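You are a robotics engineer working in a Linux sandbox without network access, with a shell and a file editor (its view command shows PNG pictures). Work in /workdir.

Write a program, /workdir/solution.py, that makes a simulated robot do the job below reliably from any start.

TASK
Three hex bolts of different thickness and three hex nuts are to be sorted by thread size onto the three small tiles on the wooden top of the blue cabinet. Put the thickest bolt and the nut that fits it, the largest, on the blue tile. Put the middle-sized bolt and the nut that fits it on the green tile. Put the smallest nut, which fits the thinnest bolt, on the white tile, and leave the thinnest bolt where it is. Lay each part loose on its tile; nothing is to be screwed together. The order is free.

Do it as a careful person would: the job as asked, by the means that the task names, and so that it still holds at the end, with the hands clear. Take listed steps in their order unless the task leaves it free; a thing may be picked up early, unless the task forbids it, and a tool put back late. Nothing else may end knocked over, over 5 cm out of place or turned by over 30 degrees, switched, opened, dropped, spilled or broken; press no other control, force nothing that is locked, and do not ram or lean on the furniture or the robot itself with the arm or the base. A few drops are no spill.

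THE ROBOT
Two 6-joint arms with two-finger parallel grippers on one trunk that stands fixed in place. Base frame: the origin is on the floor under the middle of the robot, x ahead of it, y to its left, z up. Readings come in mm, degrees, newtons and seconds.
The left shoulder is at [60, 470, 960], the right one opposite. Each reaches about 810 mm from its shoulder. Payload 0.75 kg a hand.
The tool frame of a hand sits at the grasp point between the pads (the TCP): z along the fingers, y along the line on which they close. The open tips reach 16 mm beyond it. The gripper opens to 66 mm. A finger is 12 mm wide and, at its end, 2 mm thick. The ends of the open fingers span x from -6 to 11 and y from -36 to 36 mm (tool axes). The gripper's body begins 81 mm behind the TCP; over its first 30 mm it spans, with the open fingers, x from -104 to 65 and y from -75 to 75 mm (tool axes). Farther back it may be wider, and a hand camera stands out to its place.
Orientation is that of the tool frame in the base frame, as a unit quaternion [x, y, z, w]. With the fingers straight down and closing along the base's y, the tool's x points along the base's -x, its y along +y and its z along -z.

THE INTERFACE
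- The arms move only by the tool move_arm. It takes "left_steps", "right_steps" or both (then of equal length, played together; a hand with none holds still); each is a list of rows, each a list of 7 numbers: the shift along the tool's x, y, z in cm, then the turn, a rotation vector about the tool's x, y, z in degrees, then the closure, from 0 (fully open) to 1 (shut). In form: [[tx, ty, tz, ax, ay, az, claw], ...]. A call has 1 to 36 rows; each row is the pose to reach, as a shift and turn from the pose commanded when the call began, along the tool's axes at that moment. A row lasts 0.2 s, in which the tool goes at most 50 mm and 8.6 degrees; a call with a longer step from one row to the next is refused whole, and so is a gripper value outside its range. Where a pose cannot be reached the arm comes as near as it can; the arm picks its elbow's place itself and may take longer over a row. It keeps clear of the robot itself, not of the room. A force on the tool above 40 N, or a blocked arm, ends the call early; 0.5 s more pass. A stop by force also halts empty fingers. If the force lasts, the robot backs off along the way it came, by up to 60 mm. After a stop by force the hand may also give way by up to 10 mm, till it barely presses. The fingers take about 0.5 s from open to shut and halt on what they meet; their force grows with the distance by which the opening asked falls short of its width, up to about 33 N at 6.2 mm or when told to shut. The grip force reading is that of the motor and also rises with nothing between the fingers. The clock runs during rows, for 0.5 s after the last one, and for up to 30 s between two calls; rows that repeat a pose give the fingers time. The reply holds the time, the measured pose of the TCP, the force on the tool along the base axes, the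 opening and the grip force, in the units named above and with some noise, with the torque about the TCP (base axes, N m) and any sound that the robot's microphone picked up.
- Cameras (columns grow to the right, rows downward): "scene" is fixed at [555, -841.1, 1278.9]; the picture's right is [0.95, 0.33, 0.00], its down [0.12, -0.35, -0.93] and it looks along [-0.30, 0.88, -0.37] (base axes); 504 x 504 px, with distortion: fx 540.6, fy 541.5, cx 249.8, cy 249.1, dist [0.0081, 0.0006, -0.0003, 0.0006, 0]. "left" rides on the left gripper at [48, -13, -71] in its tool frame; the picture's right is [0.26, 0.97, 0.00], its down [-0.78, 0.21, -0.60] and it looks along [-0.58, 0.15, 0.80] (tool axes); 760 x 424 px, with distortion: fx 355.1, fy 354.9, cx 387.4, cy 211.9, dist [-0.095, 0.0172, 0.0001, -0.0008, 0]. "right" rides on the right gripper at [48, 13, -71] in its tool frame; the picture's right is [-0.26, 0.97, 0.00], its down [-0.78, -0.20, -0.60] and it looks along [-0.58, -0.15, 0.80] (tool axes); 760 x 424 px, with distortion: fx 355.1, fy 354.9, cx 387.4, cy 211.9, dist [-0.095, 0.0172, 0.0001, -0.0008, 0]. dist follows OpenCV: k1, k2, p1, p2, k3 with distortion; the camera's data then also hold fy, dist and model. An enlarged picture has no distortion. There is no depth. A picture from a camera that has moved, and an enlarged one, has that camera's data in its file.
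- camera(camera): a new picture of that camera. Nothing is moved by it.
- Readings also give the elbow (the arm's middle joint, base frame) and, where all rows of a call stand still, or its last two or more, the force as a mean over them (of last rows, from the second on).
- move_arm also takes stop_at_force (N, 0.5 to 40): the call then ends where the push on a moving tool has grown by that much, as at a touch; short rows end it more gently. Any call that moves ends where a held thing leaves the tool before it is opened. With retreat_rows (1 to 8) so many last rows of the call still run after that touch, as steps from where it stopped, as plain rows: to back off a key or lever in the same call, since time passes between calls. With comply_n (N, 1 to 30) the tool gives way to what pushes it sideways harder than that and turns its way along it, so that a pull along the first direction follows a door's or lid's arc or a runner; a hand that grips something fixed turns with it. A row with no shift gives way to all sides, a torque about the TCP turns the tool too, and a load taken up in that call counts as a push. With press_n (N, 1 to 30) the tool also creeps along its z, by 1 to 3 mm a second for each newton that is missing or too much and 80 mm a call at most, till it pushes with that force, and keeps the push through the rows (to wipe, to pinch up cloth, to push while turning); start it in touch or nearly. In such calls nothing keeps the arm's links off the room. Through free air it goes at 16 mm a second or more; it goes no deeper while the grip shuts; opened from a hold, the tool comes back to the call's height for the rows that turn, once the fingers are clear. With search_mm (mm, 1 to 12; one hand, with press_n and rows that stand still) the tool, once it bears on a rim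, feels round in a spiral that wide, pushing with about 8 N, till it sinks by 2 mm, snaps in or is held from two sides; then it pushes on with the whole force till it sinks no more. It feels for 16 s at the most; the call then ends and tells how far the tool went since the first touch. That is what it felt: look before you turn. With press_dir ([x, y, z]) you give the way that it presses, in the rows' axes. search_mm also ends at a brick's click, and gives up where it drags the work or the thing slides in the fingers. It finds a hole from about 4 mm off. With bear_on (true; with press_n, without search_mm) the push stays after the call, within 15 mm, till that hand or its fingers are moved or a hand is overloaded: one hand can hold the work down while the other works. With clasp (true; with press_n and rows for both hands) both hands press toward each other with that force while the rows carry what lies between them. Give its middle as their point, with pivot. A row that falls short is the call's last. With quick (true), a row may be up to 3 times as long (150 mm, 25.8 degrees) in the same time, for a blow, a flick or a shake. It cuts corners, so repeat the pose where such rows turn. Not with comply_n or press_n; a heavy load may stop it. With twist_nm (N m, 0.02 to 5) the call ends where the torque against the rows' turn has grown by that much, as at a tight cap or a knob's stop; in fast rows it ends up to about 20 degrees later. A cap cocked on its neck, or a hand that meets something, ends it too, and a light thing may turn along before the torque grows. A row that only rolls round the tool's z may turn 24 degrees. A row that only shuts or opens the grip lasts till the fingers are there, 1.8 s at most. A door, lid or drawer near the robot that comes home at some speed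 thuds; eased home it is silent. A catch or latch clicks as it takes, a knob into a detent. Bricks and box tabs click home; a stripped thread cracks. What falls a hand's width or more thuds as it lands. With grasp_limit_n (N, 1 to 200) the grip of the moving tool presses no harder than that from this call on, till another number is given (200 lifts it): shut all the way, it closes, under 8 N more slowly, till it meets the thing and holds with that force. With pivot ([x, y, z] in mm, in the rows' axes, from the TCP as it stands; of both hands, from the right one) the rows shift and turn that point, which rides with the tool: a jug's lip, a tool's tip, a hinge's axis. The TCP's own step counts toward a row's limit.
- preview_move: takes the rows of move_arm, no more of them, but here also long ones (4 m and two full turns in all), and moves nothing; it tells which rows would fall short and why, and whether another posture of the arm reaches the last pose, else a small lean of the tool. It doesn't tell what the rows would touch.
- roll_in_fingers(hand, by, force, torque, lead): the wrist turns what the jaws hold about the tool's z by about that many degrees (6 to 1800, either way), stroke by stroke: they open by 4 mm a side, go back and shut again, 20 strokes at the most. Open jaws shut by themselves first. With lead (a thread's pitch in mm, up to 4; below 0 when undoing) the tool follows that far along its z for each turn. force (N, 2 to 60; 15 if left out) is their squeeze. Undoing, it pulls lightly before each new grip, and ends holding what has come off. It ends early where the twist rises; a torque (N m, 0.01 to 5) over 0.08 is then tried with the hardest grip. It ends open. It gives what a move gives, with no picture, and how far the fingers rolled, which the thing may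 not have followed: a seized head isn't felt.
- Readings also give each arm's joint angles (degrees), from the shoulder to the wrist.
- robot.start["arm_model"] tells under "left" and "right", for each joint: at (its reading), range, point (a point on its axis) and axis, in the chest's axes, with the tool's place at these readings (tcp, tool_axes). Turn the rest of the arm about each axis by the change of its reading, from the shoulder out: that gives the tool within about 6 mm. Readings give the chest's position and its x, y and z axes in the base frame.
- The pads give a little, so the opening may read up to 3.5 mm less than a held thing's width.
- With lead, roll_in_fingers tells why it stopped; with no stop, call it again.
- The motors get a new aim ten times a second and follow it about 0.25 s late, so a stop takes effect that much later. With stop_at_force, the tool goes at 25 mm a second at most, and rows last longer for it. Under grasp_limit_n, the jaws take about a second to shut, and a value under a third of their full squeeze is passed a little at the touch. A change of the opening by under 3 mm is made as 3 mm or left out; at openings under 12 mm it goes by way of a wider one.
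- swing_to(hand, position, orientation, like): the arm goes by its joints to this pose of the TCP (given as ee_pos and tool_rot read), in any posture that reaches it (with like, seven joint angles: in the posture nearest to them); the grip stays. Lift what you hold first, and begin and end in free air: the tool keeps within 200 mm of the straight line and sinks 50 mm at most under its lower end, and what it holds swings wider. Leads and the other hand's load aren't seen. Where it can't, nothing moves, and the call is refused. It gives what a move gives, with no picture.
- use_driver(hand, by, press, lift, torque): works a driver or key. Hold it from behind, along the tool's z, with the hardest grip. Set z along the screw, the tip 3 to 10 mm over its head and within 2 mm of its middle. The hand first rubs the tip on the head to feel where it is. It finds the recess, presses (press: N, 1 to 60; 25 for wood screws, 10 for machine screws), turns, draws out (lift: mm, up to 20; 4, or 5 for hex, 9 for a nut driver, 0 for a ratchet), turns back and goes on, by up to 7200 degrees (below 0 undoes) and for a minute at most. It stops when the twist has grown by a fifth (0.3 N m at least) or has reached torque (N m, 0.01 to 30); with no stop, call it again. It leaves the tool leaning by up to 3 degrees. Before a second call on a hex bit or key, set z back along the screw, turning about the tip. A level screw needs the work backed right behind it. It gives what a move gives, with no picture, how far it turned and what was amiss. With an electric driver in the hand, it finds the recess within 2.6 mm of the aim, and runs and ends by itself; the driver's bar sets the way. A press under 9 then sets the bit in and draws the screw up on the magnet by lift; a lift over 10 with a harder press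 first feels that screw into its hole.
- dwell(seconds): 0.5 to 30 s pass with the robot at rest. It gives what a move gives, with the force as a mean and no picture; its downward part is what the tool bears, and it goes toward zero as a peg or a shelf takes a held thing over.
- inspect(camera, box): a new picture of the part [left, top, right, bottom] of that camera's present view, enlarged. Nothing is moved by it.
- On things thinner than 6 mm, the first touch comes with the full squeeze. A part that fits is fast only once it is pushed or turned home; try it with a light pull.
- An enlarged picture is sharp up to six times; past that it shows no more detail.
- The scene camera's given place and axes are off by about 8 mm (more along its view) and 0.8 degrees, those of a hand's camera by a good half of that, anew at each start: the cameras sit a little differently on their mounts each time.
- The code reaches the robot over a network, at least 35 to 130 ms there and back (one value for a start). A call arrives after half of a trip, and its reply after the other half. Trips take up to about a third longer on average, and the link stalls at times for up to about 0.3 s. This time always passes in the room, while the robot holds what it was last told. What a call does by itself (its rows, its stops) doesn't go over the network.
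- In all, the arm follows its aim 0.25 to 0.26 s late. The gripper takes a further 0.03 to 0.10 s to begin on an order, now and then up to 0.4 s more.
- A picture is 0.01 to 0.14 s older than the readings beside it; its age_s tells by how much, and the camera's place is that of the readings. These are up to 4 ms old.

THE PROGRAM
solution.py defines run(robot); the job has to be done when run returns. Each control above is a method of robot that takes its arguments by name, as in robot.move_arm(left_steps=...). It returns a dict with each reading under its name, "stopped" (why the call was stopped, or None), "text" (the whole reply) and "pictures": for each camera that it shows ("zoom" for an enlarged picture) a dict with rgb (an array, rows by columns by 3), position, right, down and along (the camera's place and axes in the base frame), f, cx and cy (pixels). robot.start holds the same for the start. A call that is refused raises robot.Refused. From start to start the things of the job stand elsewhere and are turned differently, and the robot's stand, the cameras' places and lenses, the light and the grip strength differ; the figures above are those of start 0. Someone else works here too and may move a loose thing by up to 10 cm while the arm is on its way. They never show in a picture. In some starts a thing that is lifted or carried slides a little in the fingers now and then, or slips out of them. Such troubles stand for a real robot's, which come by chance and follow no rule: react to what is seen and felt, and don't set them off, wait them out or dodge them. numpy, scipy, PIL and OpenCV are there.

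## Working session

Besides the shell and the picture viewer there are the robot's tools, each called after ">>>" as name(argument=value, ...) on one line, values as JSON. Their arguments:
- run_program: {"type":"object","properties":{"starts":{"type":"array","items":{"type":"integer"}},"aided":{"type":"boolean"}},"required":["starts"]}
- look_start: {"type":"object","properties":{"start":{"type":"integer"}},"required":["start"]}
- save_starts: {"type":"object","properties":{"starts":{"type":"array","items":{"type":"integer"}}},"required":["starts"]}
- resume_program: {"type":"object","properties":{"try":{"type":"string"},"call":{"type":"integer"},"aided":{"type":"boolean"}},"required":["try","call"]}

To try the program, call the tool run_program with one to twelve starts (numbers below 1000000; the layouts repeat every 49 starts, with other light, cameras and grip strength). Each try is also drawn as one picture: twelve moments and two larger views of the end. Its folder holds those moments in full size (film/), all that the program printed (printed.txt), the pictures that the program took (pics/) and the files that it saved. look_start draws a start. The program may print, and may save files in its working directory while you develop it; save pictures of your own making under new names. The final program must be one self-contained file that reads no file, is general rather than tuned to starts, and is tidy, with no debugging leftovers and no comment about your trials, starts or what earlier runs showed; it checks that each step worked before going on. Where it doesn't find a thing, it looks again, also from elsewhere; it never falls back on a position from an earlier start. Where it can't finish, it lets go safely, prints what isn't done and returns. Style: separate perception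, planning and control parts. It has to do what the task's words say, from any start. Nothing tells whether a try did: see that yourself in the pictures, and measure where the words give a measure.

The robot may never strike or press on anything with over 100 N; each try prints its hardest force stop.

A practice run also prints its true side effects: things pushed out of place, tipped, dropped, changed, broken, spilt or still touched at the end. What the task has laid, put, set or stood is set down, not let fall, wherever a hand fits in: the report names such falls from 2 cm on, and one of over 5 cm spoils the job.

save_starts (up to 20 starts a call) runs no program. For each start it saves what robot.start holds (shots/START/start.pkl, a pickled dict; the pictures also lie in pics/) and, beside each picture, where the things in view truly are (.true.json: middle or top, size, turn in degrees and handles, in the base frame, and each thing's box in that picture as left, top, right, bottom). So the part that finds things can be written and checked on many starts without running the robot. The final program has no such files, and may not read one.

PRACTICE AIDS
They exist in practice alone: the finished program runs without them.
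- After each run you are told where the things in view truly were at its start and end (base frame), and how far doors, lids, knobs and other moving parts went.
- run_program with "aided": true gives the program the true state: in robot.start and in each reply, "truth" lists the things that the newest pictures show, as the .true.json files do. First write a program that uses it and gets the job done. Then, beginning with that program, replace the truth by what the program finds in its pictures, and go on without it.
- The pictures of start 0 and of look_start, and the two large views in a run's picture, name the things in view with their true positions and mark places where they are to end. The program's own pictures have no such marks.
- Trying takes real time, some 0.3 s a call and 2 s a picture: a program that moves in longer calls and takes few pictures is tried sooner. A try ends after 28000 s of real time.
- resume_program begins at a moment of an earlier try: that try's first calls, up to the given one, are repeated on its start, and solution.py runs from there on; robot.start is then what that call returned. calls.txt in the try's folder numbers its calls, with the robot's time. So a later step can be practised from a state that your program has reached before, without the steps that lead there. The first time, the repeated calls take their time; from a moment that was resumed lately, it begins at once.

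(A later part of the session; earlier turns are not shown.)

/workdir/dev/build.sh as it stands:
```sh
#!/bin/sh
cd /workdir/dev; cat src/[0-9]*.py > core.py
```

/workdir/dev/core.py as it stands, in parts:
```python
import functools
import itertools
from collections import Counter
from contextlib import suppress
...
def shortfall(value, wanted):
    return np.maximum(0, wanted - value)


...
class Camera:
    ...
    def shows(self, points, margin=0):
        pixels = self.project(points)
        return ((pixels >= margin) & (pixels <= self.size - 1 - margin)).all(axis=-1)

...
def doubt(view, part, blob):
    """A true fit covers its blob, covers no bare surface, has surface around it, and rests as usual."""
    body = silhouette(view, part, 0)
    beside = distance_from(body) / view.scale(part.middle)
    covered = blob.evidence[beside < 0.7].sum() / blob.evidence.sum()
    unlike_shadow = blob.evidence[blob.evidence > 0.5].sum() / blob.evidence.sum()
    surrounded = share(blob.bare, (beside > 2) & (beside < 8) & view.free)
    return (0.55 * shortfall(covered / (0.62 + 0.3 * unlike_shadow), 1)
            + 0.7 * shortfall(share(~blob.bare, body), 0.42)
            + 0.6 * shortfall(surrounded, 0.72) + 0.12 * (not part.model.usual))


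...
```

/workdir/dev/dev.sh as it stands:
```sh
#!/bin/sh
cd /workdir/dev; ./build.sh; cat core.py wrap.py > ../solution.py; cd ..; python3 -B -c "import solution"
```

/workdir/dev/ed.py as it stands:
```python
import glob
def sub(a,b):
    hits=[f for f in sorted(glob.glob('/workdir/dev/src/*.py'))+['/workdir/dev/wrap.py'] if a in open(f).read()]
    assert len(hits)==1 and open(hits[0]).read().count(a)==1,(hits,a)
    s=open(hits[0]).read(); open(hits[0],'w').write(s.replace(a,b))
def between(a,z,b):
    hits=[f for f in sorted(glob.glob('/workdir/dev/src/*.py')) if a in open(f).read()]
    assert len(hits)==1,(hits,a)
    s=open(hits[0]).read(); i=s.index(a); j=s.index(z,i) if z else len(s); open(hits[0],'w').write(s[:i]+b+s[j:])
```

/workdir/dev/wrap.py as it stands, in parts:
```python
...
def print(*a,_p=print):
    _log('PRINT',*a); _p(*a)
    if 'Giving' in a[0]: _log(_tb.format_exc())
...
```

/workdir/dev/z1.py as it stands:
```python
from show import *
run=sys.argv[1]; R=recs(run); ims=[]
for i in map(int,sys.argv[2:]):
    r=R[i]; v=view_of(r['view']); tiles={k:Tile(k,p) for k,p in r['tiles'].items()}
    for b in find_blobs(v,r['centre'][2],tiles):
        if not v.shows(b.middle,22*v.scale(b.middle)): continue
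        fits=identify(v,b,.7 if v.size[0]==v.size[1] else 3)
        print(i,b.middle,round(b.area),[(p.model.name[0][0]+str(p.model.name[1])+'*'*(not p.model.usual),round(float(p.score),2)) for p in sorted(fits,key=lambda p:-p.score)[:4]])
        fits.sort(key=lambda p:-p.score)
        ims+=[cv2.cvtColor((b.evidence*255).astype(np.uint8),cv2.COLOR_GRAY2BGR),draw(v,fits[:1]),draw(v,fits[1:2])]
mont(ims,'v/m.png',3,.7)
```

```bash
cd /workdir/runs; for s in 12 18 19; do echo == $s; grep -E 'CHART|PLAN|PRINT|INJECT|END|STOPPED' 010_start$s/trace.txt | sed 's/\.0//g' | cut -c1-190 | tail -n +9 | uniq; done
```

```text
== 12
 71  124.1 INJECT tile 80
 71  124.1 PLAN b8 right | pick [393 -52 882] facing -32 lean 0 roll 10 open 28 cost 2.8 | drop [ 428 -136  890] facing -2 lean 0 roll 0 open 22 cost 0.3 green total 3.1
 87  182.1 PRINT M8 bolt: the green tile is not where it was; looking again.
110  206.1 CHART b6:0.74[562  18 890] b8:0.86[395 -53 882] b10:0.80[353 169 882] n6:0.73[349 -10 882] n8:0.91[ 375 -187  882] n10:0.82[536 186 890] missing []
110  206.1 INJECT slip
110  206.1 PLAN n8 right | pick [ 375 -187  882] facing 61 lean 0 roll 0 open 33 cost 0.1 | drop [ 468 -193  890] facing 33 lean 0 roll 0 open 27 cost 0 green total 0.1
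127  262.3 PRINT M8 nut: injected slip; looking again.
143  272 CHART b6:0.74[562  18 890] b8:0.85[395 -53 882] b10:0.82[353 169 882] n6:0.72[349 -10 882] n8:0.84[ 419 -189  890] n10:0.82[536 186 890] missing []
143  272 INJECT slip
143  272 PLAN n6 left | pick [349 -10 882] facing -55 lean 20 roll 0 open 30 cost 1.4 | drop [590  57 890] facing -39 lean 40 roll 0 open 24 cost 0.8 white total 5.6
162  347.8 PRINT M6 nut: injected slip; looking again.
177  357.6 CHART b6:0.64[562  18 890] b8:0.86[395 -53 882] b10:0.80[353 169 882] n6:0.55[558  42 890] n8:0.84[ 419 -189  890] n10:0.82[536 186 890] missing []
177  357.6 INJECT slip
177  357.6 PLAN b10 left | pick [353 169 882] facing -11 lean 20 roll 0 open 30 cost 1.2 | drop [587 200 890] facing 2 lean 20 roll 0 open 24 cost 1.9 blue total 3.6
195  430.8 PRINT M10 bolt: injected slip; looking again.
310  647.6 CHART b6:0.64[562  18 890] b8:0.87[395 -53 882] n6:0.55[558  42 890] n8:0.88[ 429 -193  890] missing [('nut', 10), ('bolt', 10)]
310  647.6 INJECT tile 31
310  647.6 PLAN b8 right | pick [395 -53 882] facing 149 lean 0 roll 0 open 28 cost 9.5 | drop [ 511 -221  890] facing -1 lean 0 roll 0 open 22 cost 0.1 green total 9.7
446  934.9 CHART b6:0.66[562  18 890] b8:0.78[ 489 -199  890] n6*:0.60[300  -1 882] n8:0.82[ 419 -189  890] missing [('nut', 10), ('bolt', 10)]
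446  934.9 INJECT relay
446  934.9 PLAN n8 right | pick [ 419 -189  890] facing 61 lean 0 roll 0 open 33 cost 0.1 | drop [350 -50 882] facing 55 lean 0 roll 0 open 27 cost 0 None total 0.1
494  979.5 CHART b6:0.64[562  18 890] b8:0.79[ 489 -199  890] n6:0.55[558  42 890] n8:0.76[350 -48 882] missing [('nut', 10), ('bolt', 10)]
494  979.5 INJECT relay
494  979.5 PLAN n8 right | pick [350 -48 882] facing 54 lean 0 roll 0 open 33 cost 0 | drop [375 -75 882] facing 51 lean 0 roll 0 open 27 cost 0 None total 0
541 1087.2 CHART b6:0.59[562  18 890] b8:0.79[ 489 -199  890] n6:0.62[558  42 890] n8:0.83[375 -75 882] missing [('nut', 10), ('bolt', 10)]
541 1087.2 PLAN n8 right | pick [375 -75 882] facing 49 lean 10 roll 0 open 33 cost 0.3 | drop [ 534 -202  890] facing -1 lean 10 roll 0 open 27 cost 1.9 green total 2.3
586 1194 CHART b6:0.66[562  18 890] b8:0.78[ 489 -199  890] n6:0.54[558  42 890] n8:0.67[ 530 -199  890] missing [('nut', 10), ('bolt', 10)]
586 1194 PLAN b10 left | pick [517 184 890] facing 2 lean 20 roll 0 open 30 cost 1.1 | drop [555 192 890] facing 0 lean 20 roll 0 open 24 cost 0.3 blue total 1.9
621 1302.1 CHART b6:0.58[562  18 890] b8:0.79[ 489 -199  890] b10:0.69[559 197 890] n6:0.54[558  42 890] n8:0.68[ 530 -199  890] n10:0.75[536 186 890] missing []
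621 1302.1 END cpu 800
== 18
141  249.3 INJECT tile 80
141  249.3 PLAN b8 right | pick [262 -63 885] facing 133 lean 10 roll 0 open 28 cost 0.9 | drop [ 437 -103  893] facing 75 lean 10 roll 0 open 22 cost 1.1 green total 2.2
196  362.9 CHART b6:0.54[476  27 893] b8:0.62[ 489 -164  893] b10:0.49[293 217 885] n6:0.80[277 -14 885] n8:0.74[ 376 -107  885] n10:0.81[384 163 893] missing []
196  362.9 INJECT slip
196  362.9 PLAN n8 right | pick [ 376 -107  885] facing 40 lean 10 roll 0 open 33 cost 0.3 | drop [ 467 -112  893] facing 42 lean 10 roll 0 open 27 cost 0 green total 0.4
214  456.6 PRINT M8 nut: injected slip; looking again.
243  466.6 CHART b6:0.54[476  27 893] b8:0.64[ 489 -164  893] b10:0.49[293 217 885] n6:0.80[277 -14 885] n8:0.79[ 389 -139  885] n10:0.81[384 163 893] missing []
243  466.6 INJECT slip
243  466.6 PLAN n6 left | pick [277 -14 885] facing -70 lean 10 roll 0 open 30 cost 0.3 | drop [430  13 893] facing -51 lean 20 roll 0 open 24 cost 0 white total 1.2
267  554.1 PRINT M6 nut: injected slip; looking again.
308  642.9 CHART b6:0.57[476  27 893] b8:0.65[ 489 -164  893] b10:0.71[292 210 885] n6*:0.66[414   4 893] n8:0.77[ 389 -139  885] n10:0.80[384 163 893] missing []
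308  642.9 INJECT slip
308  642.9 PLAN b10 left | pick [292 210 885] facing -6 lean 0 roll 0 open 30 cost 0.2 | drop [437 176 893] facing 7 lean 0 roll 0 open 24 cost 0.9 blue total 1.1
326  670.7 PRINT M10 bolt: injected slip; looking again.
364  751.2 CHART b6:0.55[476  27 893] b8:0.63[ 489 -164  893] b10:0.65[382 230 885] n6*:0.66[413   2 893] n8:0.79[ 389 -139  885] n10:0.81[384 163 893] missing []
364  751.2 INJECT tile 31
364  751.2 PLAN n8 right | pick [ 389 -139  885] facing 59 lean 10 roll 0 open 33 cost 0.3 | drop [ 522 -192  893] facing 62 lean 10 roll 0 open 27 cost 1 green total 1.5
424  876.5 CHART b6:0.53[476  27 893] b8:0.57[ 488 -162  893] b10:0.65[382 230 885] n6*:0.68[413   2 893] n8:0.63[ 498 -169  893] n10:0.81[384 163 893] missing []
424  876.5 INJECT relay
424  876.5 PLAN b10 left | pick [382 230 885] facing -138 lean -10 roll 0 open 30 cost 2.9 | drop [300  75 885] facing -74 lean -10 roll 0 open 24 cost 0 None total 3.1
483 1000.2 CHART b6:0.53[476  27 893] b8:0.57[ 488 -162  893] b10:0.56[297  74 885] n6*:0.66[415   3 893] n8:0.65[ 498 -169  893] n10:0.81[384 163 893] missing []
483 1000.2 INJECT relay
483 1000.2 PLAN b10 left | pick [297  74 885] facing -77 lean 0 roll 0 open 30 cost 0 | drop [300  25 885] facing -77 lean 0 roll 0 open 24 cost 0 None total 0.1
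540 1118.7 CHART b6:0.53[476  27 893] b8:0.55[ 488 -162  893] b10:0.58[299  24 885] n6*:0.68[413   3 893] n8:0.62[ 498 -169  893] n10:0.81[384 163 893] missing []
540 1118.7 PLAN b10 left | pick [299  24 885] facing -80 lean 0 roll 0 open 30 cost 0 | drop [437 176 893] facing 7 lean 0 roll 0 open 24 cost 0.9 blue total 0.9
601 1246.7 CHART b6:0.55[476  27 893] b8:0.56[ 488 -162  893] b10:0.56[435 176 893] n6*:0.66[414   3 893] n8:0.64[ 498 -169  893] n10:0.81[384 163 893] missing []
601 1246.7 END cpu 716
== 19
 77  110.6 INJECT tile 80
 77  110.6 PLAN b8 left | pick [328  91 904] facing -121 lean 20 roll 0 open 28 cost 1.8 | drop [499  86 912] facing -24 lean 20 roll 0 open 22 cost 0.7 green total 3
 93  154.3 PRINT M8 bolt: the green tile is not where it was; looking again.
117  183.8 CHART b6:0.69[531 177 912] b8:0.80[330  89 904] b10:0.78[313 328 904] n6:0.83[361 143 904] n8:0.73[402 -15 904] n10:0.85[438 323 912] missing []
117  183.8 INJECT slip
117  183.8 PLAN n8 left | pick [402 -15 904] facing -72 lean 30 roll 0 open 33 cost 2.7 | drop [538  25 912] facing -43 lean 40 roll 0 open 27 cost 0.1 green total 5.2
134  227.1 PRINT M8 nut: injected slip; looking again.
158  237.2 CHART b6:0.72[530 177 912] b8:0.81[330  89 904] b10:0.78[313 328 904] n6:0.83[361 143 904] n8*:0.55[477   3 904] n10:0.86[438 323 912] missing []
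158  237.2 INJECT slip
158  237.2 PLAN n6 left | pick [361 143 904] facing -63 lean 10 roll 0 open 30 cost 0.4 | drop [567 181 912] facing -14 lean 20 roll 0 open 24 cost 0.7 white total 1.9
175  288.1 PRINT M6 nut: injected slip; looking again.
199  297.9 CHART b6:0.69[531 177 912] b8:0.81[330  89 904] b10:0.78[313 328 904] n6*:0.59[562 203 912] n8*:0.56[477   3 904] n10:0.85[438 323 912] missing []
199  297.9 INJECT slip
199  297.9 PLAN b10 left | pick [313 328 904] facing -37 lean 0 roll 0 open 30 cost 0 | drop [494 306 912] facing -21 lean 0 roll 0 open 24 cost 0.8 blue total 0.8
216  348.2 PRINT M10 bolt: injected slip; looking again.
238  357.2 CHART b6:0.69[531 177 912] b8:0.80[330  89 904] b10:0.82[432 294 912] n6*:0.59[562 203 912] n8*:0.55[477   3 904] n10:0.96[439 323 912] missing []
238  357.2 INJECT tile 31
238  357.2 PLAN b8 right | pick [330  89 904] facing 59 lean 30 roll 0 open 28 cost 1.9 | drop [560   3 912] facing 43 lean 40 roll 0 open 22 cost 3.6 green total 8.4
285  427.8 CHART b6:0.69[531 177 912] b8:0.71[536  16 912] b10:0.82[432 294 912] n6*:0.59[562 203 912] n8*:0.56[477   3 904] n10:0.96[439 323 912] missing []
285  427.8 INJECT relay
285  427.8 PLAN n8* right | pick [477   3 904] facing 39 lean 30 roll -10 open 27 cost 4.3 | drop [375 -50 904] facing 53 lean 20 roll 0 open 21 cost 0 None total 5.2
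331  495.7 CHART b6:0.68[531 177 912] b8:0.72[536  16 912] b10:0.81[432 294 912] n6*:0.59[562 203 912] n8*:0.64[376 -50 904] n10:0.95[439 323 912] missing []
331  495.7 INJECT relay
331  495.7 PLAN b10 left | pick [432 294 912] facing -36 lean 0 roll 0 open 20 cost 3.5 | drop [350  75 904] facing -54 lean 0 roll 0 open 24 cost 0 None total 3.5
375  555.7 CHART b6:0.69[531 177 912] b8:0.73[536  16 912] b10:0.69[358  74 904] n6*:0.59[562 203 912] n8*:0.64[376 -50 904] n10:0.88[439 323 912] missing []
375  555.7 PLAN n8* left | pick [376 -50 904] facing -127 lean 30 roll 10 open 27 cost 6.5 | drop [592  39 912] facing -39 lean 40 roll 0 open 21 cost 3.1 green total 12
428  625.3 CHART b6:0.71[531 177 912] b8:0.73[536  16 912] b10:0.69[358  74 904] n6*:0.56[562 203 912] n8*:0.54[583  38 912] n10:0.88[439 323 912] missing []
428  625.3 PLAN b10 left | pick [358  74 904] facing -55 lean 0 roll 0 open 30 cost 0 | drop [494 306 912] facing -21 lean 0 roll 0 open 24 cost 0.8 blue total 0.8
471  686.5 CHART b6:0.69[531 177 912] b8:0.71[536  16 912] b10:0.79[490 309 912] n6*:0.58[562 203 912] n8*:0.54[583  38 912] n10:0.86[439 323 912] missing []
471  686.5 END cpu 248
```

```bash
cd /workdir/dev; grep -E "zoom" ../runs/010_start12/trace.txt | grep -E "\[\('n(6|8|10)\*', 0.(4[2-9]|5|6)" | cut -c1-150 | head; grep -c zoom ../runs/010_start12/trace.txt
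```

```text
375  776.1   zoom 208 [301.0 -30.0 886.0] [[('n6*', 0.6), ('n6', 0.42)]]
255
```

```bash
cd /workdir/dev; python3 z1.py 010_start12 208; sed -n '/ 37[0-9] /p' ../runs/010_start12/trace.txt | cut -c1-160 | head -20; grep -B8 -A3 'zoom 208 ' ../runs/010_start12/trace.txt | cut -c1-170
```

```text
208 [281.8 -90.2 886.3] 1570 [('n8*', 0.06), ('b10', 0.0), ('n6*', -0.03), ('b8', -0.13)]
 17   12.3 CHART b6:0.67[562  18 890] b8:0.81[393 -52 882] b10:0.81[353 169 882] n6:0.72[349 -10 882] n8:0.91[ 375 -187  882] n10:0.77[446  86 882] missing []
 31   46.6 CHART b6:0.74[562  18 890] b8:0.75[393 -53 882] b10:0.81[353 169 882] n6:0.72[349 -10 882] n8:0.91[ 375 -187  882] n10:0.77[446  86 882] missing []
 71  124.1 CHART b6:0.73[562  18 890] b8:0.81[393 -52 882] b10:0.82[353 169 882] n6:0.73[349 -10 882] n8:0.91[ 375 -187  882] n10:0.82[536 186 890] missing []
110  206.1 CHART b6:0.74[562  18 890] b8:0.86[395 -53 882] b10:0.80[353 169 882] n6:0.73[349 -10 882] n8:0.91[ 375 -187  882] n10:0.82[536 186 890] missing []
367  770.7   zoom 201 [301.0  90.0 886.0] []
368  770.7   zoom 202 [491.0 162.0 886.0] [[('b10', 0.4), ('b8', 0.32)], [('b10', 0.36), ('b8', 0.22)]]
369  776.1       mv l [ 351.4  138.3 1089.9] err [-0.3 -0.0 -1.0] F [-12.5  14.2 -10.7] w 65.8
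370  776.1 full 203 level 882 {'white': array([573.0,  27.0]), 'green': array([ 489.0, -199.0]), 'blue': array([566.0, 195.0])}
371  776.1   zoom 204 [530.0 184.0 894.0] [[('b10', 0.38), ('n10*', 0.29)]]
372  776.1   zoom 205 [569.0  12.0 894.0] []
373  776.1   zoom 206 [ 288.0 -103.0  886.0] []
374  776.1   zoom 207 [253.0 -92.0 886.0] []
375  776.1   zoom 208 [301.0 -30.0 886.0] [[('n6*', 0.6), ('n6', 0.42)]]
376  776.1   zoom 209 [ 244.0 -111.0  886.0] []
377  776.1   zoom 210 [577.0  90.0 886.0] []
378  776.1   zoom 211 [513.0  22.0 894.0] []
```

View /workdir/dev/v/m.png

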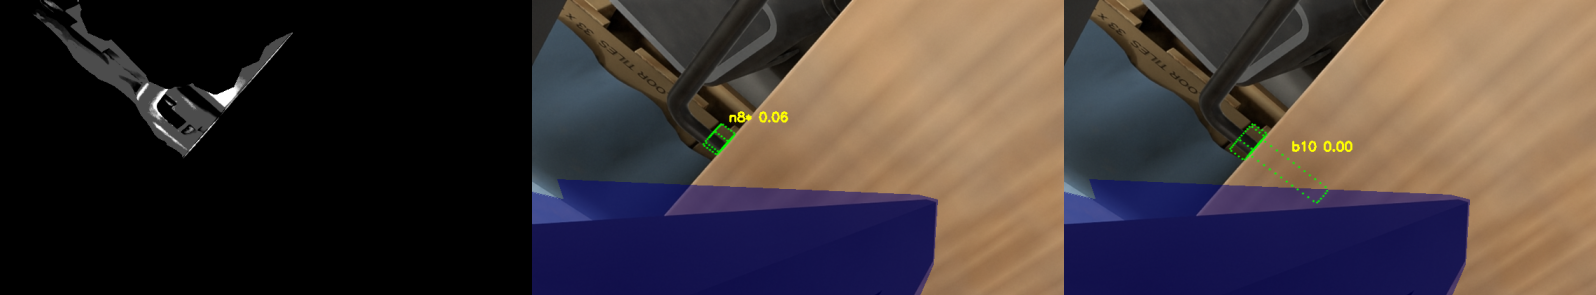

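```bash
cd /workdir/dev; python3 show.py 2 1 010_start12 208 204
```

```text
(no output)
```

View /workdir/dev/v/m.png

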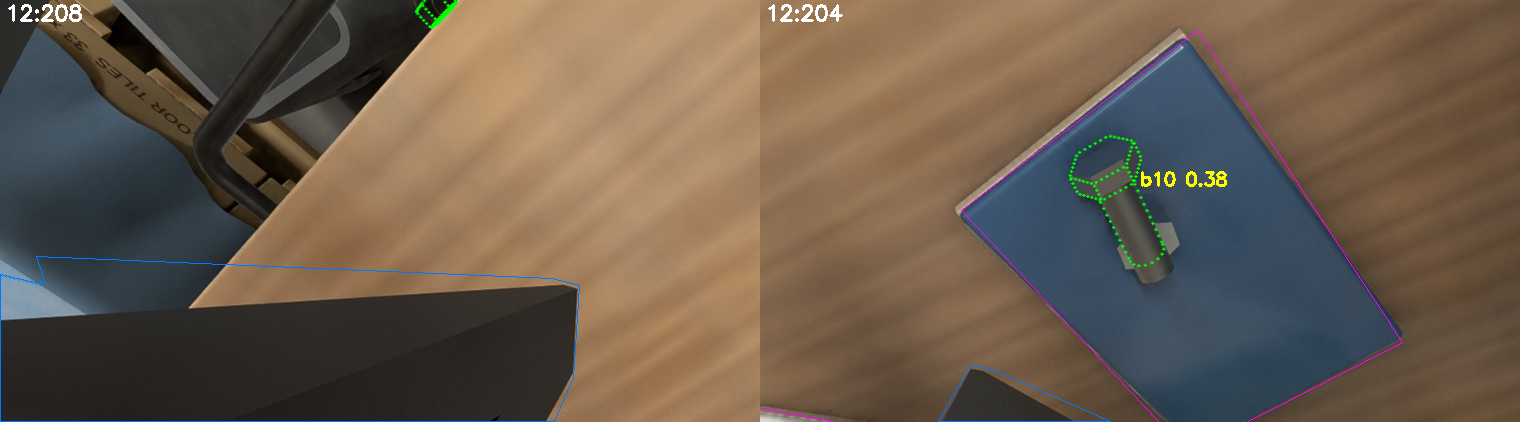

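```bash
cd /workdir/dev; cat > /tmp/e3.py <<'E'
from ed import *
sub('''    """A true fit covers its blob, covers no bare surface, has surface around it, and rests as usual."""''',
'''    """A sure fit covers its blob but no bare surface, has surface around it, is seen whole and rests as usual."""''')
sub('''            + 0.6 * shortfall(surrounded, 0.72) + 0.12 * (not part.model.usual))''',
'''            + 0.6 * shortfall(surrounded, 0.72)
            + 0.2 * (not view.shows(part.points, 5).all()) + 0.12 * (not part.model.usual))''')
sub('''import functools
import itertools
''','''"""Sorts hex bolts and nuts by thread size onto the blue, green and white tiles.

Perception  finds the tiles by colour and size, and tells the parts apart by fitting
            their outlines to enlarged pictures. The result is a chart of the top.
Planning    chooses the arm, the grasp and a free place on the tile.
Control     homes in on a part with the hand's camera, feels for the surface, checks
            the grip's width, carries the part low and sets it down by touch.

Lengths are in mm and angles in degrees; a pose is a 4 x 4 matrix.
"""

import functools
import itertools
''')
E
PYTHONPATH=. python3 /tmp/e3.py; ./dev.sh; awk 'length>118{print FILENAME": "FNR": "length}' core.py; python3 -m pyflakes core.py 2>&1 | head; python3 -c "
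for s in (1030,20092,490003,735004,980005,55,105,155,205,255): print(s,s%49)"
```

```text
core.py: 905: 119
python3.13: No module named pyflakes
1030 1
20092 2
490003 3
735004 4
980005 5
55 6
105 7
155 8
205 9
255 10
```

>>> run_program(starts=[1030,20092,490003,735004,980005,55,105,155])

```text
start 1030: the program ran to its end; ended at 433 s after 223 calls; force stops 0; side effects: none; picture: runs/011_start1030/film.png
truly, at the start (base frame, mm): size ten hex bolt middle [356.0, 261.0, 896.0], turned -149.0 degrees; wall tile middle [487.0, 215.0, 892.0], turned 84.0 degrees; size ten hex nut middle [310.0, 131.0, 892.0], turned 22.0 degrees; size eight hex bolt middle [334.0, 14.0, 894.0], turned -123.0 degrees; wall tile middle [483.0, -137.0, 892.0], turned -159.0 degrees; size eight hex nut middle [344.0, -51.0, 891.0], turned -161.0 degrees; size six hex nut middle [315.0, 60.0, 891.0], turned 155.0 degrees; wall tile middle [514.0, 42.0, 892.0], turned -24.0 degrees; tiling case right catch middle [339.0, 412.0, 986.0], turned to 0.0 degrees (shut 0.0, open 100.0); size six hex bolt middle [528.0, 36.0, 901.0], turned -114.0 degrees; spray bottle middle [650.0, 250.0, 1023.0], turned -90.0 degrees; top blue drawer middle [498.0, -27.0, 741.0], slid to 0.0 (shut 0.0, open 425.0); tiling case lid middle [478.0, 555.0, 1007.0], turned to -0.0 degrees (shut 0.0, open 100.0)
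truly, at the end (base frame, mm): size ten hex bolt middle [492.0, 227.0, 904.0], turned -91.0 degrees; wall tile middle [490.0, 215.0, 892.0], turned 84.0 degrees; size ten hex nut middle [484.0, 170.0, 900.0], turned 82.0 degrees; size eight hex bolt middle [482.0, -139.0, 902.0], turned -159.0 degrees; wall tile middle [483.0, -137.0, 892.0], turned -159.0 degrees; size eight hex nut middle [437.0, -144.0, 899.0], turned 158.0 degrees; size six hex nut middle [484.0, 52.0, 899.0], turned 163.0 degrees; wall tile middle [514.0, 42.0, 892.0], turned -24.0 degrees; tiling case right catch middle [339.0, 412.0, 986.0], turned to 0.0 degrees (shut 0.0, open 100.0); tiling case lid middle [478.0, 555.0, 1007.0], turned to -0.0 degrees (shut 0.0, open 100.0); tiling case middle [456.0, 548.0, 933.0], turned -86.0 degrees
truly, parts that move: tiling case right catch turns from 0 (shut) to 100 (open) degrees: 0 at the start, 0 to 0 on the way, 0 at the end; top blue drawer slides from 0 (shut) to 425 (open) mm: 0 at the start, 0 to 0 on the way, 0 at the end; tiling case lid turns from 0 (shut) to 100 (open) degrees: -0 at the start, -0 to -0 on the way, -0 at the end; middle blue drawer slides from 0 (shut) to 425 (open) mm: 0 at the start, 0 to 0 on the way, 0 at the end

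start 20092: the program ran to its end; ended at 356 s after 205 calls; force stops 0; side effects: none; picture: runs/011_start20092/film.png
truly, at the start (base frame, mm): size ten hex bolt middle [350.0, 106.0, 896.0], turned 179.0 degrees; wall tile middle [488.0, 132.0, 892.0], turned -68.0 degrees; size ten hex nut middle [345.0, 6.0, 892.0], turned 54.0 degrees; size eight hex bolt middle [372.0, -103.0, 894.0], turned -16.0 degrees; wall tile middle [417.0, -274.0, 892.0], turned 178.0 degrees; size eight hex nut middle [310.0, -150.0, 891.0], turned -54.0 degrees; size six hex nut middle [324.0, -78.0, 891.0], turned -134.0 degrees; wall tile middle [497.0, -58.0, 892.0], turned 94.0 degrees; size six hex bolt middle [495.0, -43.0, 901.0], turned 4.0 degrees; tiling case right catch middle [439.0, 331.0, 986.0], turned to 0.0 degrees (shut 0.0, open 100.0); top blue drawer middle [498.0, -77.0, 741.0], slid to 0.0 (shut 0.0, open 425.0)
truly, at the end (base frame, mm): size ten hex bolt middle [480.0, 157.0, 904.0], turned 110.0 degrees; wall tile middle [488.0, 132.0, 892.0], turned -68.0 degrees; size ten hex nut middle [501.0, 101.0, 900.0], turned 36.0 degrees; size eight hex bolt middle [439.0, -274.0, 902.0], turned 15.0 degrees; wall tile middle [417.0, -273.0, 892.0], turned 178.0 degrees; size eight hex nut middle [362.0, -271.0, 899.0], turned -85.0 degrees; size six hex nut middle [500.0, -97.0, 899.0], turned -169.0 degrees; wall tile middle [496.0, -57.0, 892.0], turned 94.0 degrees; tiling case right catch middle [439.0, 331.0, 986.0], turned to 0.0 degrees (shut 0.0, open 100.0); tiling case lid middle [578.0, 474.0, 1007.0], turned to -0.0 degrees (shut 0.0, open 100.0); tiling case middle [556.0, 467.0, 933.0], turned -86.0 degrees
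truly, parts that move: tiling case right catch turns from 0 (shut) to 100 (open) degrees: 0 at the start, 0 to 0 on the way, 0 at the end; top blue drawer slides from 0 (shut) to 425 (open) mm: 0 at the start, 0 to 0 on the way, 0 at the end; tiling case lid turns from 0 (shut) to 100 (open) degrees: -0 at the start, -0 to -0 on the way, -0 at the end; middle blue drawer slides from 0 (shut) to 425 (open) mm: 0 at the start, 0 to 0 on the way, 0 at the end

start 490003: the program ran to its end; ended at 506 s after 278 calls; force stops 0; side effects: none; picture: runs/011_start490003/film.png
truly, at the start (base frame, mm): size ten hex bolt middle [412.0, 234.0, 896.0], turned 71.0 degrees; wall tile middle [557.0, 179.0, 892.0], turned 52.0 degrees; size ten hex nut middle [342.0, 125.0, 892.0], turned -170.0 degrees; size eight hex bolt middle [355.0, -62.0, 894.0], turned 29.0 degrees; wall tile middle [542.0, -172.0, 892.0], turned 173.0 degrees; size eight hex nut middle [494.0, -91.0, 891.0], turned -103.0 degrees; size six hex nut middle [410.0, 66.0, 891.0], turned -64.0 degrees; wall tile middle [536.0, 16.0, 892.0], turned 5.0 degrees; tiling case right catch middle [439.0, 362.0, 986.0], turned to 0.0 degrees (shut 0.0, open 100.0); size six hex bolt middle [551.0, 18.0, 901.0], turned -85.0 degrees; tiling case lid middle [578.0, 505.0, 1007.0], turned to -0.0 degrees (shut 0.0, open 100.0); tiling case middle [556.0, 498.0, 933.0], turned -86.0 degrees; top blue drawer middle [448.0, -77.0, 741.0], slid to 0.0 (shut 0.0, open 425.0); tiling case left catch middle [421.0, 617.0, 986.0], turned to 0.0 degrees (shut 0.0, open 100.0); spray bottle middle [750.0, 200.0, 1023.0], turned -90.0 degrees
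truly, at the end (base frame, mm): size ten hex bolt middle [545.0, 159.0, 904.0], turned 26.0 degrees; wall tile middle [557.0, 179.0, 892.0], turned 52.0 degrees; size ten hex nut middle [588.0, 215.0, 900.0], turned -89.0 degrees; size eight hex bolt middle [572.0, -177.0, 902.0], turned 34.0 degrees; wall tile middle [542.0, -172.0, 892.0], turned 173.0 degrees; size eight hex nut middle [511.0, -169.0, 899.0], turned -112.0 degrees; size six hex nut middle [491.0, 11.0, 899.0], turned -81.0 degrees; wall tile middle [536.0, 16.0, 892.0], turned 5.0 degrees; tiling case right catch middle [439.0, 362.0, 986.0], turned to 0.0 degrees (shut 0.0, open 100.0); tiling case lid middle [578.0, 505.0, 1007.0], turned to -0.0 degrees (shut 0.0, open 100.0); tiling case middle [556.0, 498.0, 933.0], turned -86.0 degrees
truly, parts that move: tiling case right catch turns from 0 (shut) to 100 (open) degrees: 0 at the start, 0 to 0 on the way, 0 at the end; tiling case lid turns from 0 (shut) to 100 (open) degrees: -0 at the start, -0 to -0 on the way, -0 at the end; top blue drawer slides from 0 (shut) to 425 (open) mm: 0 at the start, 0 to 0 on the way, 0 at the end; tiling case left catch turns from 0 (shut) to 100 (open) degrees: 0 at the start, 0 to 0 on the way, 0 at the end; middle blue drawer slides from 0 (shut) to 425 (open) mm: 0 at the start, 0 to 0 on the way, 0 at the end
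M10 nut: the fingers do not come down around it; looking again.
M8 bolt: the hand's camera does not see it there; looking again.

start 735004: the program ran to its end; ended at 358 s after 200 calls; force stops 0; side effects: none; picture: runs/011_start735004/film.png
truly, at the start (base frame, mm): size ten hex bolt middle [259.0, 175.0, 896.0], turned -125.0 degrees; wall tile middle [378.0, 237.0, 892.0], turned 64.0 degrees; size ten hex nut middle [330.0, 132.0, 892.0], turned 172.0 degrees; size eight hex bolt middle [318.0, -29.0, 894.0], turned 46.0 degrees; wall tile middle [447.0, -146.0, 892.0], turned 147.0 degrees; size eight hex nut middle [340.0, -172.0, 891.0], turned 151.0 degrees; size six hex nut middle [255.0, 29.0, 891.0], turned 142.0 degrees; wall tile middle [442.0, 31.0, 892.0], turned -160.0 degrees; size six hex bolt middle [428.0, 25.0, 901.0], turned 110.0 degrees; tiling case right catch middle [297.0, 412.0, 986.0], turned to 0.0 degrees (shut 0.0, open 100.0); spray bottle middle [608.0, 250.0, 1023.0], turned -90.0 degrees; top blue drawer middle [448.0, -27.0, 741.0], slid to 0.0 (shut 0.0, open 425.0); tiling case lid middle [436.0, 555.0, 1007.0], turned to -0.0 degrees (shut 0.0, open 100.0); tiling case middle [414.0, 548.0, 933.0], turned -86.0 degrees
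truly, at the end (base frame, mm): size ten hex bolt middle [371.0, 218.0, 904.0], turned -103.0 degrees; wall tile middle [377.0, 237.0, 892.0], turned 64.0 degrees; size ten hex nut middle [403.0, 272.0, 900.0], turned 119.0 degrees; size eight hex bolt middle [435.0, -144.0, 902.0], turned -21.0 degrees; wall tile middle [446.0, -150.0, 892.0], turned 147.0 degrees; size eight hex nut middle [480.0, -174.0, 899.0], turned 156.0 degrees; size six hex nut middle [473.0, 39.0, 899.0], turned 161.0 degrees; wall tile middle [442.0, 31.0, 892.0], turned -160.0 degrees; tiling case lid middle [436.0, 555.0, 1007.0], turned to -0.0 degrees (shut 0.0, open 100.0); tiling case middle [414.0, 548.0, 933.0], turned -86.0 degrees
truly, parts that move: tiling case right catch turns from 0 (shut) to 100 (open) degrees: 0 at the start, 0 to 0 on the way, 0 at the end; top blue drawer slides from 0 (shut) to 425 (open) mm: 0 at the start, 0 to 0 on the way, 0 at the end; tiling case lid turns from 0 (shut) to 100 (open) degrees: -0 at the start, -0 to -0 on the way, -0 at the end; middle blue drawer slides from 0 (shut) to 425 (open) mm: 0 at the start, 0 to 0 on the way, 0 at the end

start 980005: the program ran to its end; ended at 352 s after 201 calls; force stops 0; side effects: none; picture: runs/011_start980005/film.png
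truly, at the start (base frame, mm): size ten hex bolt middle [336.0, 104.0, 896.0], turned 75.0 degrees; wall tile middle [485.0, 118.0, 892.0], turned -175.0 degrees; size ten hex nut middle [305.0, 34.0, 892.0], turned 52.0 degrees; size eight hex bolt middle [324.0, -134.0, 894.0], turned 155.0 degrees; wall tile middle [492.0, -206.0, 892.0], turned -106.0 degrees; size eight hex nut middle [312.0, -266.0, 891.0], turned -57.0 degrees; size six hex nut middle [309.0, -27.0, 891.0], turned -20.0 degrees; wall tile middle [413.0, -22.0, 892.0], turned 170.0 degrees; size six hex bolt middle [398.0, -20.0, 901.0], turned 80.0 degrees; tiling case right catch middle [389.0, 285.0, 986.0], turned to 0.0 degrees (shut 0.0, open 100.0); top blue drawer middle [448.0, -27.0, 741.0], slid to 0.0 (shut 0.0, open 425.0); tiling case lid middle [528.0, 428.0, 1007.0], turned to -0.0 degrees (shut 0.0, open 100.0); spray bottle middle [700.0, 122.0, 1023.0], turned -90.0 degrees; tiling case middle [506.0, 421.0, 933.0], turned -86.0 degrees
truly, at the end (base frame, mm): size ten hex bolt middle [468.0, 117.0, 904.0], turned -174.0 degrees; wall tile middle [485.0, 118.0, 892.0], turned -175.0 degrees; size ten hex nut middle [525.0, 111.0, 900.0], turned 99.0 degrees; size eight hex bolt middle [493.0, -206.0, 902.0], turned -123.0 degrees; wall tile middle [491.0, -205.0, 892.0], turned -106.0 degrees; size eight hex nut middle [470.0, -246.0, 899.0], turned -35.0 degrees; size six hex nut middle [446.0, -27.0, 899.0], turned 16.0 degrees; wall tile middle [413.0, -22.0, 892.0], turned 170.0 degrees; tiling case lid middle [528.0, 428.0, 1007.0], turned to -0.0 degrees (shut 0.0, open 100.0); tiling case right catch middle [389.0, 285.0, 986.0], turned to 0.0 degrees (shut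 0.0, open 100.0); tiling case middle [506.0, 421.0, 933.0], turned -86.0 degrees
truly, parts that move: tiling case right catch turns from 0 (shut) to 100 (open) degrees: 0 at the start, 0 to 0 on the way, 0 at the end; top blue drawer slides from 0 (shut) to 425 (open) mm: 0 at the start, 0 to 0 on the way, 0 at the end; tiling case lid turns from 0 (shut) to 100 (open) degrees: -0 at the start, -0 to -0 on the way, -0 at the end; middle blue drawer slides from 0 (shut) to 425 (open) mm: 0 at the start, 0 to 0 on the way, 0 at the end

start 55: the program ran to its end; ended at 364 s after 199 calls; force stops 0; side effects: none; picture: runs/011_start55/film.png
truly, at the start (base frame, mm): size ten hex bolt middle [315.0, 211.0, 896.0], turned -127.0 degrees; wall tile middle [502.0, 185.0, 892.0], turned -134.0 degrees; size ten hex nut middle [281.0, 89.0, 892.0], turned 95.0 degrees; size eight hex bolt middle [352.0, -78.0, 894.0], turned -58.0 degrees; wall tile middle [537.0, -151.0, 892.0], turned 165.0 degrees; size eight hex nut middle [374.0, -166.0, 891.0], turned 157.0 degrees; size six hex nut middle [371.0, -20.0, 891.0], turned -73.0 degrees; wall tile middle [474.0, 1.0, 892.0], turned 29.0 degrees; size six hex bolt middle [487.0, 9.0, 901.0], turned -61.0 degrees; tiling case right catch middle [389.0, 415.0, 986.0], turned to 0.0 degrees (shut 0.0, open 100.0); top blue drawer middle [448.0, -77.0, 741.0], slid to 0.0 (shut 0.0, open 425.0)
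truly, at the end (base frame, mm): size ten hex bolt middle [485.0, 168.0, 904.0], turned 38.0 degrees; wall tile middle [502.0, 185.0, 892.0], turned -134.0 degrees; size ten hex nut middle [531.0, 213.0, 900.0], turned 105.0 degrees; size eight hex bolt middle [523.0, -145.0, 902.0], turned -175.0 degrees; wall tile middle [537.0, -151.0, 892.0], turned 165.0 degrees; size eight hex nut middle [577.0, -169.0, 899.0], turned 120.0 degrees; size six hex nut middle [434.0, -20.0, 899.0], turned -38.0 degrees; wall tile middle [474.0, 1.0, 892.0], turned 29.0 degrees; tiling case right catch middle [389.0, 415.0, 986.0], turned to 0.0 degrees (shut 0.0, open 100.0); tiling case lid middle [528.0, 558.0, 1007.0], turned to -0.0 degrees (shut 0.0, open 100.0)
truly, parts that move: tiling case right catch turns from 0 (shut) to 100 (open) degrees: 0 at the start, 0 to 0 on the way, 0 at the end; top blue drawer slides from 0 (shut) to 425 (open) mm: 0 at the start, 0 to 0 on the way, 0 at the end; tiling case lid turns from 0 (shut) to 100 (open) degrees: -0 at the start, -0 to -0 on the way, -0 at the end; spray bottle trigger turns from 0 (shut) to 20 (open) degrees: -0 at the start, -0 to -0 on the way, -0 at the end; middle blue drawer slides from 0 (shut) to 425 (open) mm: 0 at the start, 0 to 0 on the way, 0 at the end

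start 105: the program ran to its end; ended at 409 s after 242 calls; force stops 0; side effects: none; picture: runs/011_start105/film.png
truly, at the start (base frame, mm): size ten hex bolt middle [271.0, 346.0, 896.0], turned 96.0 degrees; wall tile middle [474.0, 381.0, 892.0], turned -78.0 degrees; size ten hex nut middle [305.0, 319.0, 892.0], turned -100.0 degrees; size eight hex bolt middle [291.0, 115.0, 894.0], turned 155.0 degrees; wall tile middle [372.0, -22.0, 892.0], turned -80.0 degrees; size eight hex nut middle [271.0, 7.0, 891.0], turned 20.0 degrees; size six hex nut middle [316.0, 178.0, 891.0], turned -101.0 degrees; wall tile middle [456.0, 207.0, 892.0], turned -158.0 degrees; tiling case right catch middle [389.0, 583.0, 986.0], turned to 0.0 degrees (shut 0.0, open 100.0); tiling case lid middle [528.0, 726.0, 1007.0], turned to -0.0 degrees (shut 0.0, open 100.0); size six hex bolt middle [442.0, 201.0, 901.0], turned 112.0 degrees; spray bottle middle [700.0, 422.0, 1023.0], turned -90.0 degrees; tiling case middle [506.0, 719.0, 933.0], turned -86.0 degrees; tiling case left catch middle [371.0, 838.0, 986.0], turned to 0.0 degrees (shut 0.0, open 100.0)
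truly, at the end (base frame, mm): size ten hex bolt middle [480.0, 359.0, 904.0], turned 117.0 degrees; wall tile middle [474.0, 381.0, 892.0], turned -78.0 degrees; size ten hex nut middle [466.0, 415.0, 900.0], turned -160.0 degrees; size eight hex bolt middle [369.0, 1.0, 902.0], turned 107.0 degrees; wall tile middle [372.0, -22.0, 892.0], turned -80.0 degrees; size eight hex nut middle [378.0, -63.0, 899.0], turned -20.0 degrees; size six hex nut middle [484.0, 218.0, 899.0], turned -61.0 degrees; wall tile middle [456.0, 207.0, 892.0], turned -159.0 degrees; tiling case right catch middle [389.0, 583.0, 986.0], turned to 0.0 degrees (shut 0.0, open 100.0); tiling case lid middle [528.0, 726.0, 1007.0], turned to -0.0 degrees (shut 0.0, open 100.0); tiling case middle [506.0, 719.0, 933.0], turned -86.0 degrees
truly, parts that move: tiling case right catch turns from 0 (shut) to 100 (open) degrees: 0 at the start, 0 to 0 on the way, 0 at the end; tiling case lid turns from 0 (shut) to 100 (open) degrees: -0 at the start, -0 to -0 on the way, -0 at the end; tiling case left catch turns from 0 (shut) to 100 (open) degrees: 0 at the start, 0 to 0 on the way, 0 at the end; top blue drawer slides from 0 (shut) to 425 (open) mm: 0 at the start, 0 to 0 on the way, 0 at the end; middle blue drawer slides from 0 (shut) to 425 (open) mm: 0 at the start, 0 to 0 on the way, 0 at the end
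M8 nut: the fingers do not come down around it; looking again.

start 155: the program ran to its end; ended at 411 s after 226 calls; force stops 0; side effects: none; picture: runs/011_start155/film.png
truly, at the start (base frame, mm): size ten hex bolt middle [264.0, 265.0, 896.0], turned 78.0 degrees; wall tile middle [438.0, 329.0, 892.0], turned 163.0 degrees; size ten hex nut middle [358.0, 236.0, 892.0], turned 74.0 degrees; size eight hex bolt middle [350.0, 90.0, 894.0], turned -60.0 degrees; wall tile middle [392.0, -50.0, 892.0], turned 73.0 degrees; size eight hex nut middle [309.0, 35.0, 891.0], turned 85.0 degrees; size six hex nut middle [303.0, 166.0, 891.0], turned 83.0 degrees; wall tile middle [527.0, 155.0, 892.0], turned 173.0 degrees; tiling case right catch middle [389.0, 543.0, 986.0], turned to 0.0 degrees (shut 0.0, open 100.0); size six hex bolt middle [512.0, 156.0, 901.0], turned 83.0 degrees
truly, at the end (base frame, mm): size ten hex bolt middle [480.0, 314.0, 904.0], turned 85.0 degrees; wall tile middle [438.0, 329.0, 892.0], turned 163.0 degrees; size ten hex nut middle [425.0, 331.0, 900.0], turned 66.0 degrees; size eight hex bolt middle [400.0, -17.0, 902.0], turned -69.0 degrees; wall tile middle [392.0, -50.0, 892.0], turned 73.0 degrees; size eight hex nut middle [383.0, -81.0, 899.0], turned 78.0 degrees; size six hex nut middle [484.0, 159.0, 899.0], turned 143.0 degrees; wall tile middle [527.0, 155.0, 892.0], turned 173.0 degrees; tiling case right catch middle [389.0, 543.0, 986.0], turned to 0.0 degrees (shut 0.0, open 100.0); tiling case lid middle [528.0, 686.0, 1007.0], turned to -0.0 degrees (shut 0.0, open 100.0); tiling case middle [506.0, 679.0, 933.0], turned -86.0 degrees
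truly, parts that move: tiling case right catch turns from 0 (shut) to 100 (open) degrees: 0 at the start, 0 to 0 on the way, 0 at the end; tiling case left catch turns from 0 (shut) to 100 (open) degrees: 0 at the start, 0 to 0 on the way, 0 at the end; tiling case lid turns from 0 (shut) to 100 (open) degrees: -0 at the start, -0 to -0 on the way, -0 at the end; top blue drawer slides from 0 (shut) to 425 (open) mm: 0 at the start, 0 to 0 on the way, 0 at the end; spray bottle trigger turns from 0 (shut) to 20 (open) degrees: -0 at the start, -0 to -0 on the way, -0 at the end
M10 bolt: it seems to have been moved; looking again.
```

```bash
cd /workdir/runs; for s in 490003 105 155; do echo == $s; grep -E 'fingers [01]' 011_start$s/trace.txt| cut -c1-100; grep -E 'PLAN|PRINT|STOPPED|sight|touch' 011_start$s/trace.txt | sed 's/\.0\b//g' | grep -B10 PRINT | cut -c1-170 ; done
```

```text
== 490003
  0    0.0 fingers 0.89 [ 1.8 -0.2 -2.8]
  0    0.0 fingers 0.99 [ 6.8 -0.3 -2.4]
 57   85.6 PLAN n10 left | pick [347 135 885] facing -80 lean 10 roll 0 open 36 cost 0.4 | drop [581 214 893] facing 33 lean 20 roll 0 open 30 cost 2.8 blue total 4.1
 59  114.9 sight 22 n10 -> n10 0.84 d [ 5.6 -9.4  3.6] yaw 5 tilt [0.3 0.6]
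 61  117.4 sight 23 n10 -> n10 0.79 d [-2  0.1 -1.1] yaw 0 tilt [-0.3  0.7]
 63  119.6 sight 24 n10 -> n10 0.78 d [-1  0.3  0.1] yaw -1 tilt [1.2 0.5]
 69  127.3 touch [ 3.6 -1.5  0.4] F [-3.2  3.4 -3] fric 6.6 origin [12.1  9.8 -4.5] tilt [3.8 1.2]
 70  127.3 sight 25 n10 -> n10 0.75 d [0.6 0.5 0.3] yaw 0 tilt [0.7 0.2]
 79  139 touch [ 4.2 -4.1  0.2] F [-4.5  5.5 -2] fric 6.6 origin [10.5  9 -4.8] tilt [3.9 0.9]
 80  139 sight 26 n10 -> n10 0.76 d [ 0 -0.2  0.1] yaw 0 tilt [ 0.3 -0]
 88  149.1 touch [ 3.2 -4  0.9] F [-5.9  7.4 -2.6] fric 6.6 origin [10  9.2 -4.9] tilt [3.9 0.8]
 89  149.1 sight 27 n10 -> n10 0.74 d [-0.2  0.3 -0.1] yaw -0 tilt [0.4 0.1]
 90  150.7 PRINT M10 nut: the fingers do not come down around it; looking again.
101  158.7 PLAN b8 right | pick [362 -50 885] facing 29 lean 10 roll 0 open 28 cost 0.3 | drop [ 523 -157  893] facing 5 lean 10 roll 0 open 22 cost 0.2 green total 0.7
103  186.6 sight 36 b8 -> b8 0.52 d [ 29   3.8 -15.4] yaw -3 tilt [-3.3 -1.8]
105  189.9 sight 37 b8 -> b10 0.63 d [ 5.3  3.6 -3.4] yaw -0 tilt [2.3 0.5]
105  189.9 PRINT M8 bolt: the hand's camera does not see it there; looking again.
== 105
  0    0.0 fingers 0.92 [ 8.7 -3.0 -1.0]
  0    0.0 fingers 0.96 [ 8.3 -2.3 -4.9]
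133  200.6 PLAN n8 right | pick [270   6 886] facing 50 lean 10 roll 0 open 33 cost 0.3 | drop [376 -67 894] facing 37 lean 10 roll 0 open 27 cost 0.2 green total 0.7
135  225.7 sight 47 n8 -> n8 0.82 d [  3 -14.2  -0.5] yaw -4 tilt [-0.6  2.3]
137  228.1 sight 48 n8 -> n8 0.74 d [-0.4  1.5 -1.8] yaw 1 tilt [-0.2 -1.2]
139  230.3 sight 49 n8 -> n8 0.77 d [-0.8  0.4 -0.2] yaw 0 tilt [ 0 -0.5]
141  233.1 touch [ 0.7 -0.1  6.1] F [2.2 4.7 0.1] fric 3.1 origin [-3.3 -2.6 -0.1] tilt [0.9 0.7]
142  233.1 sight 50 n8 -> n8 0.85 d [-0 -0.2 -0.1] yaw -0 tilt [-0 -0.2]
145  236.9 touch [ 0.2 -0  6.1] F [-1.2 -0.6 -1.4] fric 3.1 origin [-3.3 -2.1 -0] tilt [0.8 0.7]
146  236.9 sight 51 n8 -> n8 0.86 d [-0 -0.2  0.2] yaw 0 tilt [ 0 -0.1]
149  240.8 touch [0.2 0.4 5.2] F [-2.1 -4.5 -4.5] fric 3.1 origin [-3.3 -1.8 -0.2] tilt [0.8 0.6]
150  240.8 sight 52 n8 -> n8 0.86 d [-0.2  0.2  0.1] yaw 0 tilt [ 0 -0]
151  242.5 PRINT M8 nut: the fingers do not come down around it; looking again.
== 155
  0    0.0 fingers 0.89 [ 5.8  2.9 -2.9]
  0    0.0 fingers 0.99 [ 1.2  2.6 -4.1]
 18   10.8 PLAN b10 left | pick [269 240 883] facing -103 lean 0 roll 0 open 30 cost 1.7 | drop [461 295 891] facing -24 lean 0 roll 0 open 24 cost 0 blue total 1.7
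 20   41.5 sight 9 b10 -> b10 0.83 d [-7.9 30.1  3.8] yaw 1 tilt [ 2.1 -0.6]
 20   41.5 PRINT M10 bolt: it seems to have been moved; looking again.
```

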